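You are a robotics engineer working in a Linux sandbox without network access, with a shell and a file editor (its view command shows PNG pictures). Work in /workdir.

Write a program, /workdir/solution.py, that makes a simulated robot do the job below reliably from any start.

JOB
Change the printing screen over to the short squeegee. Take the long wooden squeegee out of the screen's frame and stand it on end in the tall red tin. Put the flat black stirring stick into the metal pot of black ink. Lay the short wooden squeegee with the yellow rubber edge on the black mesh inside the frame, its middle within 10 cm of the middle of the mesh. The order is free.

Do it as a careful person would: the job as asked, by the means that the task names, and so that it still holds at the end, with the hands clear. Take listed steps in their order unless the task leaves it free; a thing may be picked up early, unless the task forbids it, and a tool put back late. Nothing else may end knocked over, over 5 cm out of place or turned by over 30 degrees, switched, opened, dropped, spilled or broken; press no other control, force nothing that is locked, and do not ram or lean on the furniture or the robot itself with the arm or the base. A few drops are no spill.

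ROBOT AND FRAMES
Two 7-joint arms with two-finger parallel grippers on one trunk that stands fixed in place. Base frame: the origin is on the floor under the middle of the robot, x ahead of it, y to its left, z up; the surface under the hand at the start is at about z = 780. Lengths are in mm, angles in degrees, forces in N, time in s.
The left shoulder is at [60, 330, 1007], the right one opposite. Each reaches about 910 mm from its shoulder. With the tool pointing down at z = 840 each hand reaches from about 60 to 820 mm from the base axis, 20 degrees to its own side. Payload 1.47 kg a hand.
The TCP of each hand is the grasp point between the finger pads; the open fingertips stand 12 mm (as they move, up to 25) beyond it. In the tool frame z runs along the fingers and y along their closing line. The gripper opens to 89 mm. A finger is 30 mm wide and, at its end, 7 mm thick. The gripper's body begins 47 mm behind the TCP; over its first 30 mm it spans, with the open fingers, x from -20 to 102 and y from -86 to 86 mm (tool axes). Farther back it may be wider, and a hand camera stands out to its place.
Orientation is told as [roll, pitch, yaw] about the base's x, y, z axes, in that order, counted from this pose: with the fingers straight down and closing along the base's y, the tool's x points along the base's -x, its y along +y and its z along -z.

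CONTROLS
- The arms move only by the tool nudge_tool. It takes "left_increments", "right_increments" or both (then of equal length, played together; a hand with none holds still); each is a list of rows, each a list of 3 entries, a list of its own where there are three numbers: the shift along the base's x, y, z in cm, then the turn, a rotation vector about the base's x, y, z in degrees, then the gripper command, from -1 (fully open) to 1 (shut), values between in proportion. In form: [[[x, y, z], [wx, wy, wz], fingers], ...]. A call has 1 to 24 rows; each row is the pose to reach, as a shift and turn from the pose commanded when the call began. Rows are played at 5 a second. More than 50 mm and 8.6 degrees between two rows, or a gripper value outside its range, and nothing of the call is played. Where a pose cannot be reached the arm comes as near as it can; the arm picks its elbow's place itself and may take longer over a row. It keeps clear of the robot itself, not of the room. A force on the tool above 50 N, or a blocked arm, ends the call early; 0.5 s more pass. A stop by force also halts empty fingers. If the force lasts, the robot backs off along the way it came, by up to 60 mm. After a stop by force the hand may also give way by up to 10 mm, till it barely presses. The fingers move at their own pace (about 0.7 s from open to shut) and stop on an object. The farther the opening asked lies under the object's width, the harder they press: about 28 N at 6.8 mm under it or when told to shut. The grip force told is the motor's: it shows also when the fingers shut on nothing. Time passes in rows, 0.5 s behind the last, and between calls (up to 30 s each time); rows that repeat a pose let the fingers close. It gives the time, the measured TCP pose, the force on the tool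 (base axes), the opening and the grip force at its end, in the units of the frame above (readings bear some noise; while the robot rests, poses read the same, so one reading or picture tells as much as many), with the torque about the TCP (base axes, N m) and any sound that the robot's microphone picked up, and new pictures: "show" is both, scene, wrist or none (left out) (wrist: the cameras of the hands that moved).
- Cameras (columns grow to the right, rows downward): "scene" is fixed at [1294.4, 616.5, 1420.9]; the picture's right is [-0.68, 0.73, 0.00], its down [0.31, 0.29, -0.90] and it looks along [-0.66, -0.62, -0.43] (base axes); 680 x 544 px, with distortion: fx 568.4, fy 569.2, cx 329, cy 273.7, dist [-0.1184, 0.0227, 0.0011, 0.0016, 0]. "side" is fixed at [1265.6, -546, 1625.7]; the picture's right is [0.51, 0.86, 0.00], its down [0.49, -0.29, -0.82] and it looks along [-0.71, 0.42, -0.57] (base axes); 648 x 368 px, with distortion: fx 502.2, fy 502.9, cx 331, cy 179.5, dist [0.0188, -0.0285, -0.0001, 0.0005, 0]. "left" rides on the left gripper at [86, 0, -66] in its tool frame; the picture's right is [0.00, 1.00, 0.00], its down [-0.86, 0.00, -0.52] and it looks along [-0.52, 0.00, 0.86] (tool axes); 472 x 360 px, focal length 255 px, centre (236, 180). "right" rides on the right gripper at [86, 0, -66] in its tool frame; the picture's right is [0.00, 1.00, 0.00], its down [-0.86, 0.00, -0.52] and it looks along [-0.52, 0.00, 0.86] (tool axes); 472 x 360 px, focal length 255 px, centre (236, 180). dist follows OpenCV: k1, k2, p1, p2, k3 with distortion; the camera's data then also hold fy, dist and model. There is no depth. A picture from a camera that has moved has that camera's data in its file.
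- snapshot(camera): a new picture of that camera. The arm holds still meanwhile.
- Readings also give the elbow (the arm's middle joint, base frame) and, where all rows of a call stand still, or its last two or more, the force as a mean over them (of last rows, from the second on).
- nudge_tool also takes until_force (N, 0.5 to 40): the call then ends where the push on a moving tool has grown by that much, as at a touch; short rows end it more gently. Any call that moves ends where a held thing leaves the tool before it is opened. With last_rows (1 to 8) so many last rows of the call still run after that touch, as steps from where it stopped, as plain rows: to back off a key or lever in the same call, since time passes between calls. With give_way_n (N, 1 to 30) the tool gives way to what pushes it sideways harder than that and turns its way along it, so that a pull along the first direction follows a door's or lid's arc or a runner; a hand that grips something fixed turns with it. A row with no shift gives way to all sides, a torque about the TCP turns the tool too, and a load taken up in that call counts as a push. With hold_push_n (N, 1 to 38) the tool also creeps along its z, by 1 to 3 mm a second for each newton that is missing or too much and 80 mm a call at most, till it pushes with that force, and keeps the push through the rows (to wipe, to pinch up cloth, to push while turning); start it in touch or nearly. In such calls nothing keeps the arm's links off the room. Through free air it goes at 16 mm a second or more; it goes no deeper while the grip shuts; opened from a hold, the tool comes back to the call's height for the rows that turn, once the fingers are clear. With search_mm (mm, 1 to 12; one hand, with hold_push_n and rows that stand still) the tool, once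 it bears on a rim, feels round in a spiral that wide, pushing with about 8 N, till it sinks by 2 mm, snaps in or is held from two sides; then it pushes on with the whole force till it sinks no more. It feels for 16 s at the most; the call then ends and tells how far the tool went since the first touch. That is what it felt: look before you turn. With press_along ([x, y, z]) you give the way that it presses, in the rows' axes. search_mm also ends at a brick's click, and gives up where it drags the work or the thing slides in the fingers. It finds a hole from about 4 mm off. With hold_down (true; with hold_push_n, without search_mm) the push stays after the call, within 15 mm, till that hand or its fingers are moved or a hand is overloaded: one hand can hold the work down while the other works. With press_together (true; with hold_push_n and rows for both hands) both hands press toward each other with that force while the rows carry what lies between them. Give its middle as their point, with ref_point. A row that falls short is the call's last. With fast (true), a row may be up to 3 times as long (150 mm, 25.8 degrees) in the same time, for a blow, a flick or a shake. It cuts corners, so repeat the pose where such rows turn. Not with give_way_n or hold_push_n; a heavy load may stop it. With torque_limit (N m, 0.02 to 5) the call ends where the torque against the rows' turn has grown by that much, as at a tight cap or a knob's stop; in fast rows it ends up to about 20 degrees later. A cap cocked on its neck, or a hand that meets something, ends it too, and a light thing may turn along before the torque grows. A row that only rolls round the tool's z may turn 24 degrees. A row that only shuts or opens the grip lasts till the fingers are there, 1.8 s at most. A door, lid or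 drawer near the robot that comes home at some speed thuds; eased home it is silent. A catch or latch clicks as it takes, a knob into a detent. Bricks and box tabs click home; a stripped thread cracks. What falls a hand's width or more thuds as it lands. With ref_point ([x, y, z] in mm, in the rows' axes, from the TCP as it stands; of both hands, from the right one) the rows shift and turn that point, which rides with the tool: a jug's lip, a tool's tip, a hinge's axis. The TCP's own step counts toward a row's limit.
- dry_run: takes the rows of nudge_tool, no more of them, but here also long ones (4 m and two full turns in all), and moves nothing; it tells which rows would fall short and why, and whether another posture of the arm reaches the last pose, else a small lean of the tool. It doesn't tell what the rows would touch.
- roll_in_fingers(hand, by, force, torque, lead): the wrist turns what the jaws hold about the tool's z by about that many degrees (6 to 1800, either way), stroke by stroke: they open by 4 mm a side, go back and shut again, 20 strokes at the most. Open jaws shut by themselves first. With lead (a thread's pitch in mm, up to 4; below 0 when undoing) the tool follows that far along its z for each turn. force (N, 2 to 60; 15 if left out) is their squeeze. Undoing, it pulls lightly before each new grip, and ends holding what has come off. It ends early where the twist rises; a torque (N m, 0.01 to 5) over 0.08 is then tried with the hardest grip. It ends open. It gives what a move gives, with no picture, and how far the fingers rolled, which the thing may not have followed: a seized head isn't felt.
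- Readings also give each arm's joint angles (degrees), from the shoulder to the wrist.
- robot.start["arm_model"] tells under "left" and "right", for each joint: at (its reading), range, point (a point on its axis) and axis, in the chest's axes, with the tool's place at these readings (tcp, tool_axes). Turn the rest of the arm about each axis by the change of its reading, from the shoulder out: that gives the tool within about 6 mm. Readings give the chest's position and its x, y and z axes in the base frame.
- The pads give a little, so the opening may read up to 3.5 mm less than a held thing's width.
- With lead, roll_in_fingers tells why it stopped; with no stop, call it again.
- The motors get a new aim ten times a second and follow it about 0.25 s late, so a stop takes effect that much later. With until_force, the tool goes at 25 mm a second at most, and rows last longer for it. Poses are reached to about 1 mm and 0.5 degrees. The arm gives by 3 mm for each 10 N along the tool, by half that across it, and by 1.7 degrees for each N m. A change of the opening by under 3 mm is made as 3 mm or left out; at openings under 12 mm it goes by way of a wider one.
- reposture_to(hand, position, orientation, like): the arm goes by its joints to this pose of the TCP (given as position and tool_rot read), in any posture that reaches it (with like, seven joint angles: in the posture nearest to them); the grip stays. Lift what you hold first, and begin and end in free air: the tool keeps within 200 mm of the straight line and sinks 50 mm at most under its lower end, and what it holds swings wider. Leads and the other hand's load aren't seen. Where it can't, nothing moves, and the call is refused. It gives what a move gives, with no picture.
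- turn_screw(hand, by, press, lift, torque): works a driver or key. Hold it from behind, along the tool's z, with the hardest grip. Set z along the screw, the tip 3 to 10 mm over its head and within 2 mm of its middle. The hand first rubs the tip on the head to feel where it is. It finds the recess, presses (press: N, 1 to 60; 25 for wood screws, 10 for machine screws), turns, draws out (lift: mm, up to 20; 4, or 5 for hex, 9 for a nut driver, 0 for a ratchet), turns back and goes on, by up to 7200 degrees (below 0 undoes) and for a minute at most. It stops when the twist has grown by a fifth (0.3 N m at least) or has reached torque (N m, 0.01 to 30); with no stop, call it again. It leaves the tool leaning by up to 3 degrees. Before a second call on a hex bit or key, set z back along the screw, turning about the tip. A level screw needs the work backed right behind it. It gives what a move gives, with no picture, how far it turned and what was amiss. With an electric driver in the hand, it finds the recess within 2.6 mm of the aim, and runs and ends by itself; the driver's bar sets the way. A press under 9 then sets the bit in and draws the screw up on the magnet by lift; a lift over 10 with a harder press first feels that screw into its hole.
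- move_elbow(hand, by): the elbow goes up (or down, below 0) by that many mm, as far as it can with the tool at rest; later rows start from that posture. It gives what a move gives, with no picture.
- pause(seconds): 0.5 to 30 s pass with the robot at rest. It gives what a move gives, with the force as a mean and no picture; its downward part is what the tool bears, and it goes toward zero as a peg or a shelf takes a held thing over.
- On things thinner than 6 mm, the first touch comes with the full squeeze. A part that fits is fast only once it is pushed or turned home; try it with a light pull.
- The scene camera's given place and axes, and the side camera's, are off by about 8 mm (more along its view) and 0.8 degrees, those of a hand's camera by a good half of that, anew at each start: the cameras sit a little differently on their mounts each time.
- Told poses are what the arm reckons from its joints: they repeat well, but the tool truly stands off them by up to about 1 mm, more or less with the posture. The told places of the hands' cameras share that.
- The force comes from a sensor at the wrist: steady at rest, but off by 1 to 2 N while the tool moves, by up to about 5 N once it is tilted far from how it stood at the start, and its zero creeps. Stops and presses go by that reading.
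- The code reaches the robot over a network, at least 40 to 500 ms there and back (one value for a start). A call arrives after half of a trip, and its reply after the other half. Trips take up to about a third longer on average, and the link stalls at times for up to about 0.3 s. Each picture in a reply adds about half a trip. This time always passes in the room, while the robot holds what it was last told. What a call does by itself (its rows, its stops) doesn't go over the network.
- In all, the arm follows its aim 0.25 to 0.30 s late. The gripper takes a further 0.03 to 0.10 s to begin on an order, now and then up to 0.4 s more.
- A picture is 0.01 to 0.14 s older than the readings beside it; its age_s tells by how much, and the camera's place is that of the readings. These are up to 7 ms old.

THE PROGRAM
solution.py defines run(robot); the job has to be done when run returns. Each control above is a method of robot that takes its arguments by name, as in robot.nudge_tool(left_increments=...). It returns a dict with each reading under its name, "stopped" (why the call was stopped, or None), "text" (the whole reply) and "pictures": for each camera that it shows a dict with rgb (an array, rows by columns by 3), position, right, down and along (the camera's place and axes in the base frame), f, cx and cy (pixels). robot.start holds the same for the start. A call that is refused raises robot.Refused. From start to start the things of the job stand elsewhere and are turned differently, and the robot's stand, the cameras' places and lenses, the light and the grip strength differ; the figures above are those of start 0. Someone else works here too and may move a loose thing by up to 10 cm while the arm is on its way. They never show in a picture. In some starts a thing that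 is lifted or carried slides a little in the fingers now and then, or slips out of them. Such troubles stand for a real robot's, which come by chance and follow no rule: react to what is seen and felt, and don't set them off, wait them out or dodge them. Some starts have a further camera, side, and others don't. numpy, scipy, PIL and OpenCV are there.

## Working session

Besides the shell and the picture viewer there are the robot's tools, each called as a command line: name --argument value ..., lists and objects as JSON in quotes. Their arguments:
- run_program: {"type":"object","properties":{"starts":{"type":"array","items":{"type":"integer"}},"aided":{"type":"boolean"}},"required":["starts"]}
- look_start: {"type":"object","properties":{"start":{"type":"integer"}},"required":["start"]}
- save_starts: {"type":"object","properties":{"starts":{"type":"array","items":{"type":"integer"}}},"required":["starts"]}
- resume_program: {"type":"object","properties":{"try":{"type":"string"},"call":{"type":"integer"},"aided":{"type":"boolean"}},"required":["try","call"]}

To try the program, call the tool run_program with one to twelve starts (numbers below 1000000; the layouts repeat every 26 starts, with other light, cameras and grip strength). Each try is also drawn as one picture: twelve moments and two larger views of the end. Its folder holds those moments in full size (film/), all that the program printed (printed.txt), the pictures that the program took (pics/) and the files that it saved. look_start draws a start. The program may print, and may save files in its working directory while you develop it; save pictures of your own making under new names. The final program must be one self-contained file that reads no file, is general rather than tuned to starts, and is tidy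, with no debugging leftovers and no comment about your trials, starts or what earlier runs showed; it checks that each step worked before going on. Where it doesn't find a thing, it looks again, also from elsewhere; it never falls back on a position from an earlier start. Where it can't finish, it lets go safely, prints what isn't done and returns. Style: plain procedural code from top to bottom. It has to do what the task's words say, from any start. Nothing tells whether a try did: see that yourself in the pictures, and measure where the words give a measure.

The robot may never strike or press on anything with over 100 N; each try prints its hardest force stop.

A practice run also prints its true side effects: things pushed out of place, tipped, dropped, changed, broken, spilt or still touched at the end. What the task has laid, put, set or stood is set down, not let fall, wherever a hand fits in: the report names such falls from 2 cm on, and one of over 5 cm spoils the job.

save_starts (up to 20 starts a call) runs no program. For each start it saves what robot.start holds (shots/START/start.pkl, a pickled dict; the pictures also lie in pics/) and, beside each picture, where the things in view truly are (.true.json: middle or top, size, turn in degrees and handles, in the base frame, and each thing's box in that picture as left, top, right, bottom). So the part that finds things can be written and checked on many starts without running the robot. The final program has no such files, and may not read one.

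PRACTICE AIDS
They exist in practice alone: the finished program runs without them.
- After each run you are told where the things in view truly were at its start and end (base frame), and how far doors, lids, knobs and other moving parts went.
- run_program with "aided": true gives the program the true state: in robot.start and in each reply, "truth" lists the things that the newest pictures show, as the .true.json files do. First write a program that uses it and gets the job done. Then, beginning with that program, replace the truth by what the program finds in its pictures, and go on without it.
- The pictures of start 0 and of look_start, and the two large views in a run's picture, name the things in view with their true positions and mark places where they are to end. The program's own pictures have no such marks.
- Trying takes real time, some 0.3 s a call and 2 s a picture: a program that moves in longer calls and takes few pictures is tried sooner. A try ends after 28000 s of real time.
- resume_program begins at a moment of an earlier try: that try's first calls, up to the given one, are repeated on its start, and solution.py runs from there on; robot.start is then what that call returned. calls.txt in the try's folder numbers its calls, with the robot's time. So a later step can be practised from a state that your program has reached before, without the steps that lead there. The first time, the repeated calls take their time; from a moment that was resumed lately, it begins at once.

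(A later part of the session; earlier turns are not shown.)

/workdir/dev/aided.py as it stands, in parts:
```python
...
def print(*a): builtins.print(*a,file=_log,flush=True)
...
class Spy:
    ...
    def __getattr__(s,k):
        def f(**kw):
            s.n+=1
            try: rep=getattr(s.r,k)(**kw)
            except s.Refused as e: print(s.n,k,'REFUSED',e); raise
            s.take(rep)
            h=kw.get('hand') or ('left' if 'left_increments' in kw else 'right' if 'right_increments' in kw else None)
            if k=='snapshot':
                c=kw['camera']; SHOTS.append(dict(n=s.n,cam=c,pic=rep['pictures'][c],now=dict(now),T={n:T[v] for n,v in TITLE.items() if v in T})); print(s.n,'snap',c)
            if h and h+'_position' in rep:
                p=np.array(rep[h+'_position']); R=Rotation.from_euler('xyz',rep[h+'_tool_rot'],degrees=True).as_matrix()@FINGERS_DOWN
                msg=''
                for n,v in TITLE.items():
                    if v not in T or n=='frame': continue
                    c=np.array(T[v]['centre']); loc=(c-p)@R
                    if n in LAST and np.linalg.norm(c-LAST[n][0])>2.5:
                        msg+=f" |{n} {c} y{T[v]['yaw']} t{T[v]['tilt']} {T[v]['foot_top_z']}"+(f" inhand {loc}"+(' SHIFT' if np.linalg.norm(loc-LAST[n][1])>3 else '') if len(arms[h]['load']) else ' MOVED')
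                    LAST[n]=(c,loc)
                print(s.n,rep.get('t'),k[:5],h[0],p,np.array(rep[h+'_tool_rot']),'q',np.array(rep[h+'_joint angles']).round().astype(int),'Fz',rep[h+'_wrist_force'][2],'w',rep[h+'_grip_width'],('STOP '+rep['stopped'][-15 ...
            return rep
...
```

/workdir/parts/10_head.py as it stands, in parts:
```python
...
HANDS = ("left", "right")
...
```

```bash
cd /workdir; cut -c1-220 runs/008_start4/log.txt | tr -s ' ' | sed -n '5,42p;75,100p'
```

```text
5 9.7 repos r [ 355.7 -504.5 1237.9] [ 4.7 5.5 -160. ] q [-21 -23 -7 96 -2 100 -48] Fz -0.2 w 88.8 
6 11.6 repos r [ 220.1 -619.9 1260.5] [ 0.1 10.1 119.9] q [-58 -25 -2 94 -1 101 0] Fz -0.7 w 88.8 
JOB long
7 12.7 repos l [ 220.2 619.6 1260. ] [ 0.2 9.9 -120.2] q [-58 -25 -2 94 -1 101 0] Fz 0.0 w 88.8 
8 14.3 nudge r [ 220.2 -619.8 1259.6] [ 0.2 10. 120.2] q [-58 -26 -2 94 -1 101 0] Fz -0.3 w 88.8 
9 17.3 repos r [ 572.7 -438.4 1280.1] [ 14.5 34.6 -142.4] q [-27 -9 6 90 22 69 -56] Fz -1.0 w 88.8 
10 18.6 repos r [ 656.4 -265.9 1130.1] [ 6.2 34.1 -115.1] q [ -7 8 3 90 31 65 -76] Fz 0.4 w 88.8 
11 20.0 repos r [633.3 -63.4 958.1] [ 0.1 36. -89.9] q [ 14 26 1 92 41 60 -96] Fz 0.7 w 88.8 
12 21.7 nudge r [633.5 -63. 958.5] [ 0.1 36. -90. ] q [ 14 25 1 92 41 60 -96] Fz 0.1 w 88.8 
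13 snap right
14 23.9 nudge r [633.4 -62.8 848.1] [ 0.2 36.1 -90. ] q [ 13 34 4 96 46 49 -105] Fz 0.7 w 88.8 
15 snap right
16 25.2 nudge r [634.5 -62.7 838.1] [ 0.2 36.1 -90. ] q [ 13 35 4 96 46 48 -106] Fz 0.2 w 88.8 
17 28.0 nudge r [634.5 -62.7 805.3] [ 0.1 36. -90. ] q [ 12 38 5 96 47 45 -108] Fz 0.6 w 88.8 STOP ow 10 (right hand): the force on the tool changed by as much as was asked; the commanded p 
18 29.0 nudge r [633.3 -62.7 809. ] [ 0.1 36. -90. ] q [ 12 38 5 96 47 45 -108] Fz 0.4 w 88.8 
19 30.8 nudge r [633.5 -62.6 809.1] [ 0.1 36. -90. ] q [ 12 38 5 96 47 46 -108] Fz 0.4 w 82.9 
20 36.3 nudge r [ 633.7 30.5 1033. ] [ -0.1 36.1 -90.2] q [ 19 29 5 76 34 64 -79] Fz -2.0 w 82.1 |long [634. 84. 921.] y-90.0 t90 [786.0, 1056.0] inhand [-22.8 0.3 122. ] SHIFT
21 38.1 nudge r [ 634. -3.4 1071. ] [ -0.1 36. -90.3] q [ 16 26 4 74 34 70 -79] Fz -2.8 w 82.1 |long [634. 48. 958.] y-90.0 t90 [821.0, 1094.0] inhand [-24.8 -0.1 121.6]
22 snap right
hold [-18.5 129.4 -6. ] [-25.4 122.4 -8.7]
[ 2.8 0.5 3.5 36.1] [[-18. -30. -1. 98. 2. 104. -13.]
 [-19. -39. -0. 120. 2. 90. -14.]
 [-19. -44. -0. 141. 2. 75. -14.]]
23 39.5 nudge r [ 633.6 -3. 1070.5] [ -0.2 36. -90.3] q [ 16 26 4 74 34 70 -79] Fz -2.9 w 82.1 
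24 41.1 repos r [ 574.5 -104.9 1270.3] [ 7.8 36.7 -96.8] q [ 10 6 1 72 32 82 -68] Fz -3.3 w 82.1 |long [ 597. -59. 1156.] y-115.0 t96 [1015.0, 1298.0] inhand [-29.6 0.4 121.7] SHIFT
25 42.5 repos r [ 438.5 -193.4 1415. ] [ 15.9 37.9 -105.2] q [ 1 -15 1 70 29 94 -57] Fz -2.8 w 82.1 |long [ 482. -160. 1303.] y-140.0 t102 [1159.0, 1447.0] inhand [-34.4 0.4 119.9] SHIFT
26 44.4 repos r [ 341.5 -419.4 1257. ] [ -0.2 8.8 174.8] q [-17 -30 -2 98 2 104 -13] Fz -3.4 w 82.1 |long [ 325. -417. 1133.] y-6.0 t90 [985.0, 1281.0] inhand [-35.4 -0.5 120. ]
27 snap right
hold [-25.4 122.4 -8.7] [-35.4 120. -13.8]
28 snap right
29 46.2 nudge r [ 341.2 -418.1 1246.7] [ -0.2 13.8 175. ] q [-17 -36 -2 105 2 97 -13] Fz -3.6 w 82.1 |long [ 335. -418. 1122.] y-15.0 t90 [974.0, 1270.0] inhand [-35.8 0.9 119.6]
30 snap right
hold [-35.4 120. -13.8] [-35.8 119.6 -14. ]
31 snap right
32 47.9 nudge r [ 341.1 -418.2 1247.2] [ -0.1 13.8 175. ] q [-17 -36 -2 105 2 97 -13] Fz -3.7 w 82.1 
33 53.5 nudge r [ 341. -418.6 1129.8] [ -0.1 13.9 175. ] q [-17 -46 -2 131 2 81 -14] Fz -3.1 w 82.1 |long [ 336. -418. 1005.] y17.0 t90 [858.0, 1153.0] inhand [-34.9 0. 119.9]
34 57.7 nudge r [ 341.5 -418.9 1056.1] [ -0.1 13.9 175. ] q [-17 -49 -2 145 2 70 -14] Fz -3.0 w 82.1 STOP ow 17 (right hand): the force on the tool changed by as much as was asked; the commanded p |long [ 336. -41
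35 59.4 nudge r [ 340.4 -418.5 1056.3] [ -0.1 13.8 175. ] q [-17 -49 -2 145 2 70 -14] Fz -0.7 w 88.8 
62 103.2 repos r [528.2 170.9 940.5] [ 4.3 22. -169.2] q [ 52 34 0 79 -22 54 53] Fz -0.3 w 35.9 
63 105.2 repos r [304.3 146.6 960.6] [ 0.1 39.9 171. ] q [ 76 11 2 111 -46 64 110] Fz -0.8 w 35.9 
64 106.2 nudge r [304.6 147.6 960.3] [ 0. 40. 171.] q [ 76 11 2 111 -46 64 110] Fz -1.1 w 35.9 
65 snap right
66 107.8 nudge r [305. 147.1 932.2] [ 0. 40. 171.] q [ 75 13 2 113 -48 61 113] Fz -1.0 w 35.9 
67 snap right
68 109.0 nudge r [304.8 147.2 932.6] [ 0. 40. 171.] q [ 75 13 2 113 -48 61 113] Fz -1.1 w 35.9 
69 110.0 nudge r [304.8 147.2 932.5] [ 0. 40. 171.] q [ 75 13 2 113 -48 61 113] Fz -1.0 w 35.9 
SETBACK the fingers did not come down beside the black ink stirrer
70 111.6 nudge l [ 219.8 620.2 1260.2] [ 0.2 9.9 -120.2] q [-58 -25 -2 94 -1 101 0] Fz 0.1 w 88.8 
71 113.3 nudge r [ 304.8 146.6 1032.2] [ -0.1 39.9 171. ] q [ 75 7 4 105 -43 72 103] Fz -0.8 w 35.9 
72 115.3 nudge r [ 304.8 146.8 1032.1] [ 0. 40. 171.] q [ 75 7 4 105 -43 72 103] Fz -1.0 w 88.3 
74 snap scene
{'name': 'black ink stirrer', 'centre': [380.0, 135.0, 783.0], 'size': [200.0, 29.0, 7.0], 'yaw': -9.0, 'tilt': 0, 'foot_top_z': [780.0, 787.0]}
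JOB stick
75 119.5 repos l [ 219.8 620.2 1260.2] [ 0.2 9.9 -120.2] q [-58 -25 -2 94 -1 101 0] Fz 0.1 w 88.8 
76 121.5 nudge r [ 304.8 146.8 1032.1] [ -0.1 40. 171. ] q [ 75 7 4 105 -43 72 103] Fz -1.0 w 35.6 
77 122.6 repos r [304.8 146.9 960.3] [ 0. 40.1 171. ] q [ 74 11 4 111 -46 64 110] Fz -1.4 w 35.6 
78 123.5 nudge r [305.1 146.9 960.7] [ -0.1 40. 171. ] q [ 74 11 4 111 -46 64 110] Fz -0.9 w 35.6 
79 snap right
80 125.1 nudge r [304.7 146.9 932.4] [ 0. 40. 171.] q [ 74 13 3 113 -48 61 113] Fz -0.7 w 35.6 
81 snap right
82 126.4 nudge r [304.8 147. 932.5] [ -0.1 40. 171. ] q [ 74 13 3 113 -48 61 113] Fz -0.9 w 35.6 
83 127.3 nudge r [304.8 147. 932.5] [ -0.1 40. 171. ] q [ 74 13 3 113 -48 61 113] Fz -0.9 w 35.6 
SETBACK the fingers did not come down beside the black ink stirrer
84 129.0 nudge l [ 219.8 620.2 1260.2] [ 0.2 9.9 -120.2] q [-58 -25 -2 94 -1 101 0] Fz 0.1 w 88.8 
```

```bash
cd /workdir; python3 - <<'E'
s=open('dev/aided.py').read()
s=s.replace("                print(s.n,rep.get('t')","                extra={a:b for a,b in rep.items() if not a.startswith(HANDS) and a not in('t','stopped','text','truth','pictures','chest position','chest axes')}\n                extra.update({a:b for a,b in rep.items() if a.startswith(('left ','right '))})\n                if extra: msg+=' EXTRA '+str(extra)[:300]\n                print(s.n,rep.get('t')")
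s=s.replace("('STOP '+rep['stopped'][-150:][:90])","('STOP '+rep['stopped'].replace('the force on the tool changed by as much as was asked','touch').split('; the commanded')[0][11:])").replace("[(a,b) for a,b in rep.items() if 'sound' in a or 'hear' in a] or '',","")
open('dev/aided.py','w').write(s)
E
cat parts/10_head.py parts/20_arm.py parts/60_jobs.py dev/aided.py dev/aided_run.py > solution.py
```

```text
(no output)
```

run_program --starts '[0,1,2,3,5,6,7,10]' --aided true

```text
start 0: the program ran to its end; ended at 141 s after 89 calls; force stops 0; side effects: none; picture: runs/009_start0/film.png
truly, at the start (base frame, mm): long squeegee middle [634.0, 148.0, 796.0], turned -90.0 degrees; red tool tin middle [439.0, -365.0, 865.0], turned -91.0 degrees; black ink stirrer middle [407.0, 129.0, 783.0], turned 6.0 degrees; black ink pot middle [467.0, 242.0, 823.0], turned 32.0 degrees; short squeegee middle [374.0, 5.0, 790.0], turned -90.0 degrees; screen mesh top [810.0, 148.0, 786.0], turned -90.0 degrees
truly, at the end (base frame, mm): long squeegee middle [437.0, -368.0, 931.0], turned -74.0 degrees; red tool tin middle [439.0, -365.0, 865.0], turned -91.0 degrees; black ink stirrer middle [452.0, 269.0, 859.0], turned -60.0 degrees; black ink pot middle [467.0, 241.0, 823.0], turned 32.0 degrees; short squeegee middle [764.0, 117.0, 796.0], turned -150.0 degrees; screen mesh top [810.0, 148.0, 786.0], turned -90.0 degrees
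truly, parts that move: printing screen turns from 0 (shut) to 100 (open) degrees: -0 at the start, -0 to -0 on the way, -0 at the end; middle wing screw turns from 0 (shut) to 180 (open) degrees: 0 at the start, 0 to 0 on the way, 0 at the end; right wing screw turns from 0 (shut) to 180 (open) degrees: 0 at the start, 0 to 0 on the way, 0 at the end; left wing screw turns from 0 (shut) to 180 (open) degrees: 0 at the start, 0 to 0 on the way, 0 at the end

start 1: the program ran to its end; ended at 142 s after 91 calls; force stops 0; side effects: none; picture: runs/009_start1/film.png
truly, at the start (base frame, mm): long squeegee middle [584.0, 48.0, 796.0], turned -90.0 degrees; red tool tin middle [246.0, -400.0, 865.0], turned 7.0 degrees; black ink stirrer middle [310.0, 100.0, 783.0], turned -90.0 degrees; black ink pot middle [411.0, 167.0, 823.0], turned 89.0 degrees; short squeegee middle [324.0, -95.0, 790.0], turned -90.0 degrees; screen mesh top [760.0, 48.0, 786.0], turned -90.0 degrees
truly, at the end (base frame, mm): long squeegee middle [246.0, -401.0, 931.0], turned -61.0 degrees; red tool tin middle [246.0, -400.0, 865.0], turned 7.0 degrees; black ink stirrer middle [438.0, 186.0, 860.0], turned -145.0 degrees; black ink pot middle [411.0, 167.0, 823.0], turned 89.0 degrees; short squeegee middle [764.0, 47.0, 796.0], turned 165.0 degrees; screen mesh top [760.0, 48.0, 786.0], turned -90.0 degrees
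truly, parts that move: printing screen turns from 0 (shut) to 100 (open) degrees: -0 at the start, -0 to -0 on the way, -0 at the end; middle wing screw turns from 0 (shut) to 180 (open) degrees: 0 at the start, 0 to 0 on the way, 0 at the end; left wing screw turns from 0 (shut) to 180 (open) degrees: 0 at the start, 0 to 0 on the way, 0 at the end; right wing screw turns from 0 (shut) to 180 (open) degrees: 0 at the start, 0 to 0 on the way, 0 at the end

start 2: the program ran to its end; ended at 155 s after 100 calls; force stops 0; side effects: none; picture: runs/009_start2/film.png
truly, at the start (base frame, mm): long squeegee middle [634.0, 48.0, 796.0], turned -90.0 degrees; red tool tin middle [308.0, -467.0, 865.0], turned 151.0 degrees; black ink stirrer middle [366.0, 123.0, 783.0], turned -95.0 degrees; black ink pot middle [460.0, 68.0, 823.0], turned 94.0 degrees; short squeegee middle [374.0, -95.0, 790.0], turned -90.0 degrees; screen mesh top [810.0, 48.0, 786.0], turned -90.0 degrees
truly, at the end (base frame, mm): long squeegee middle [306.0, -469.0, 931.0], turned -124.0 degrees; red tool tin middle [308.0, -467.0, 865.0], turned 151.0 degrees; black ink stirrer middle [491.0, 68.0, 859.0], turned 180.0 degrees; black ink pot middle [460.0, 68.0, 823.0], turned 95.0 degrees; short squeegee middle [796.0, 39.0, 796.0], turned -150.0 degrees; screen mesh top [810.0, 48.0, 786.0], turned -90.0 degrees
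truly, parts that move: printing screen turns from 0 (shut) to 100 (open) degrees: -0 at the start, -0 to -0 on the way, -0 at the end; middle wing screw turns from 0 (shut) to 180 (open) degrees: 0 at the start, 0 to 0 on the way, 0 at the end; right wing screw turns from 0 (shut) to 180 (open) degrees: 0 at the start, 0 to 0 on the way, 0 at the end; left wing screw turns from 0 (shut) to 180 (open) degrees: 0 at the start, 0 to 0 on the way, 0 at the end
setback the black ink stirrer has been moved

start 3: the program ran to its end; ended at 153 s after 87 calls; force stops 0; side effects: none; picture: runs/009_start3/film.png
truly, at the start (base frame, mm): long squeegee middle [584.0, 48.0, 796.0], turned -90.0 degrees; red tool tin middle [362.0, -310.0, 865.0], turned -169.0 degrees; black ink stirrer middle [412.0, -51.0, 783.0], turned -89.0 degrees; black ink pot middle [410.0, 129.0, 823.0], turned -54.0 degrees; short squeegee middle [324.0, -95.0, 790.0], turned -90.0 degrees; screen mesh top [760.0, 48.0, 786.0], turned -90.0 degrees; black rag middle [534.0, -300.0, 789.0], its own corners [[465.0, -353.0, 780.0], [600.0, -358.0, 780.0], [606.0, -234.0, 780.0], [452.0, -236.0, 784.0]], 74% lying open
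truly, at the end (base frame, mm): long squeegee middle [362.0, -309.0, 931.0], turned -35.0 degrees; red tool tin middle [362.0, -310.0, 865.0], turned -169.0 degrees; black ink stirrer middle [428.0, 154.0, 860.0], turned -124.0 degrees; black ink pot middle [409.0, 128.0, 823.0], turned -54.0 degrees; short squeegee middle [765.0, 48.0, 796.0], turned -30.0 degrees; screen mesh top [760.0, 48.0, 786.0], turned -90.0 degrees
truly, parts that move: printing screen turns from 0 (shut) to 100 (open) degrees: -0 at the start, -0 to -0 on the way, -0 at the end; middle wing screw turns from 0 (shut) to 180 (open) degrees: 0 at the start, 0 to 0 on the way, 0 at the end; left wing screw turns from 0 (shut) to 180 (open) degrees: 0 at the start, 0 to 0 on the way, 0 at the end; right wing screw turns from 0 (shut) to 180 (open) degrees: 0 at the start, 0 to 0 on the way, 0 at the end

start 5: the program ran to its end; ended at 148 s after 87 calls; force stops 0; side effects: none; picture: runs/009_start5/film.png
truly, at the start (base frame, mm): long squeegee middle [634.0, 48.0, 796.0], turned -90.0 degrees; red tool tin middle [419.0, -443.0, 865.0], turned 151.0 degrees; black ink stirrer middle [309.0, 232.0, 783.0], turned -69.0 degrees; black ink pot middle [460.0, 152.0, 823.0], turned 43.0 degrees; short squeegee middle [374.0, -95.0, 790.0], turned -90.0 degrees; screen mesh top [810.0, 48.0, 786.0], turned -90.0 degrees
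truly, at the end (base frame, mm): long squeegee middle [417.0, -443.0, 931.0], turned -177.0 degrees; red tool tin middle [419.0, -443.0, 865.0], turned 151.0 degrees; black ink stirrer middle [438.0, 174.0, 859.0], turned -45.0 degrees; black ink pot middle [460.0, 152.0, 823.0], turned 43.0 degrees; short squeegee middle [798.0, 39.0, 796.0], turned -150.0 degrees; screen mesh top [810.0, 48.0, 786.0], turned -90.0 degrees
truly, parts that move: printing screen turns from 0 (shut) to 100 (open) degrees: -0 at the start, -0 to -0 on the way, -0 at the end; middle wing screw turns from 0 (shut) to 180 (open) degrees: 0 at the start, 0 to 0 on the way, 0 at the end; right wing screw turns from 0 (shut) to 180 (open) degrees: 0 at the start, 0 to 0 on the way, 0 at the end; left wing screw turns from 0 (shut) to 180 (open) degrees: 0 at the start, 0 to 0 on the way, 0 at the end

start 6: the program ran to its end; ended at 185 s after 106 calls; force stops 0; side effects: none; picture: runs/009_start6/film.png
truly, at the start (base frame, mm): long squeegee middle [584.0, 98.0, 796.0], turned -90.0 degrees; red tool tin middle [366.0, -408.0, 865.0], turned 12.0 degrees; black ink stirrer middle [232.0, 71.0, 783.0], turned -85.0 degrees; black ink pot middle [378.0, 323.0, 823.0], turned -47.0 degrees; short squeegee middle [324.0, -45.0, 790.0], turned -90.0 degrees; screen mesh top [760.0, 98.0, 786.0], turned -90.0 degrees
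truly, at the end (base frame, mm): long squeegee middle [363.0, -409.0, 931.0], turned 13.0 degrees; red tool tin middle [366.0, -408.0, 865.0], turned 12.0 degrees; black ink stirrer middle [396.0, 346.0, 859.0], turned -124.0 degrees; black ink pot middle [377.0, 321.0, 823.0], turned -47.0 degrees; short squeegee middle [764.0, 98.0, 796.0], turned -150.0 degrees; screen mesh top [760.0, 98.0, 786.0], turned -90.0 degrees
truly, parts that move: printing screen turns from 0 (shut) to 100 (open) degrees: -0 at the start, -0 to -0 on the way, -0 at the end; middle wing screw turns from 0 (shut) to 180 (open) degrees: 0 at the start, 0 to 0 on the way, 0 at the end; left wing screw turns from 0 (shut) to 180 (open) degrees: 0 at the start, 0 to 0 on the way, 0 at the end; right wing screw turns from 0 (shut) to 180 (open) degrees: 0 at the start, 0 to 0 on the way, 0 at the end
setback the long squeegee is not in the hand

start 7: the program ran to its end; ended at 126 s after 86 calls; force stops 0; side effects: none; picture: runs/009_start7/film.png
truly, at the start (base frame, mm): long squeegee middle [584.0, -2.0, 796.0], turned -90.0 degrees; red tool tin middle [253.0, -436.0, 865.0], turned 125.0 degrees; black ink stirrer middle [349.0, 131.0, 783.0], turned -171.0 degrees; black ink pot middle [375.0, 223.0, 823.0], turned -91.0 degrees; short squeegee middle [324.0, -145.0, 790.0], turned -90.0 degrees; screen mesh top [760.0, -2.0, 786.0], turned -90.0 degrees
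truly, at the end (base frame, mm): long squeegee middle [250.0, -436.0, 931.0], turned 158.0 degrees; red tool tin middle [253.0, -436.0, 865.0], turned 125.0 degrees; black ink stirrer middle [403.0, 208.0, 859.0], turned 152.0 degrees; black ink pot middle [375.0, 223.0, 823.0], turned -90.0 degrees; short squeegee middle [765.0, -2.0, 796.0], turned -135.0 degrees; screen mesh top [760.0, -2.0, 786.0], turned -90.0 degrees
truly, parts that move: printing screen turns from 0 (shut) to 100 (open) degrees: -0 at the start, -0 to -0 on the way, -0 at the end; middle wing screw turns from 0 (shut) to 180 (open) degrees: 0 at the start, 0 to 0 on the way, 0 at the end; right wing screw turns from 0 (shut) to 180 (open) degrees: 0 at the start, 0 to 0 on the way, 0 at the end; left wing screw turns from 0 (shut) to 180 (open) degrees: 0 at the start, 0 to 0 on the way, 0 at the end

start 10: the program ran to its end; ended at 140 s after 88 calls; force stops 0; side effects: none; picture: runs/009_start10/film.png
truly, at the start (base frame, mm): long squeegee middle [684.0, -2.0, 796.0], turned -90.0 degrees; red tool tin middle [473.0, -436.0, 865.0], turned -141.0 degrees; black ink stirrer middle [320.0, 17.0, 783.0], turned -92.0 degrees; black ink pot middle [520.0, 258.0, 823.0], turned 151.0 degrees; short squeegee middle [424.0, -145.0, 790.0], turned -90.0 degrees; screen mesh top [860.0, -2.0, 786.0], turned -90.0 degrees
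truly, at the end (base frame, mm): long squeegee middle [469.0, -436.0, 931.0], turned -134.0 degrees; red tool tin middle [473.0, -436.0, 865.0], turned -141.0 degrees; black ink stirrer middle [542.0, 280.0, 859.0], turned -135.0 degrees; black ink pot middle [520.0, 258.0, 823.0], turned 151.0 degrees; short squeegee middle [827.0, 14.0, 796.0], turned -30.0 degrees; screen mesh top [860.0, -2.0, 786.0], turned -90.0 degrees
truly, parts that move: printing screen turns from 0 (shut) to 100 (open) degrees: -0 at the start, -0 to -0 on the way, -0 at the end; middle wing screw turns from 0 (shut) to 180 (open) degrees: 0 at the start, 0 to 0 on the way, 0 at the end; left wing screw turns from 0 (shut) to 180 (open) degrees: 0 at the start, 0 to 0 on the way, 0 at the end; right wing screw turns from 0 (shut) to 180 (open) degrees: 0 at the start, 0 to 0 on the way, 0 at the end
```

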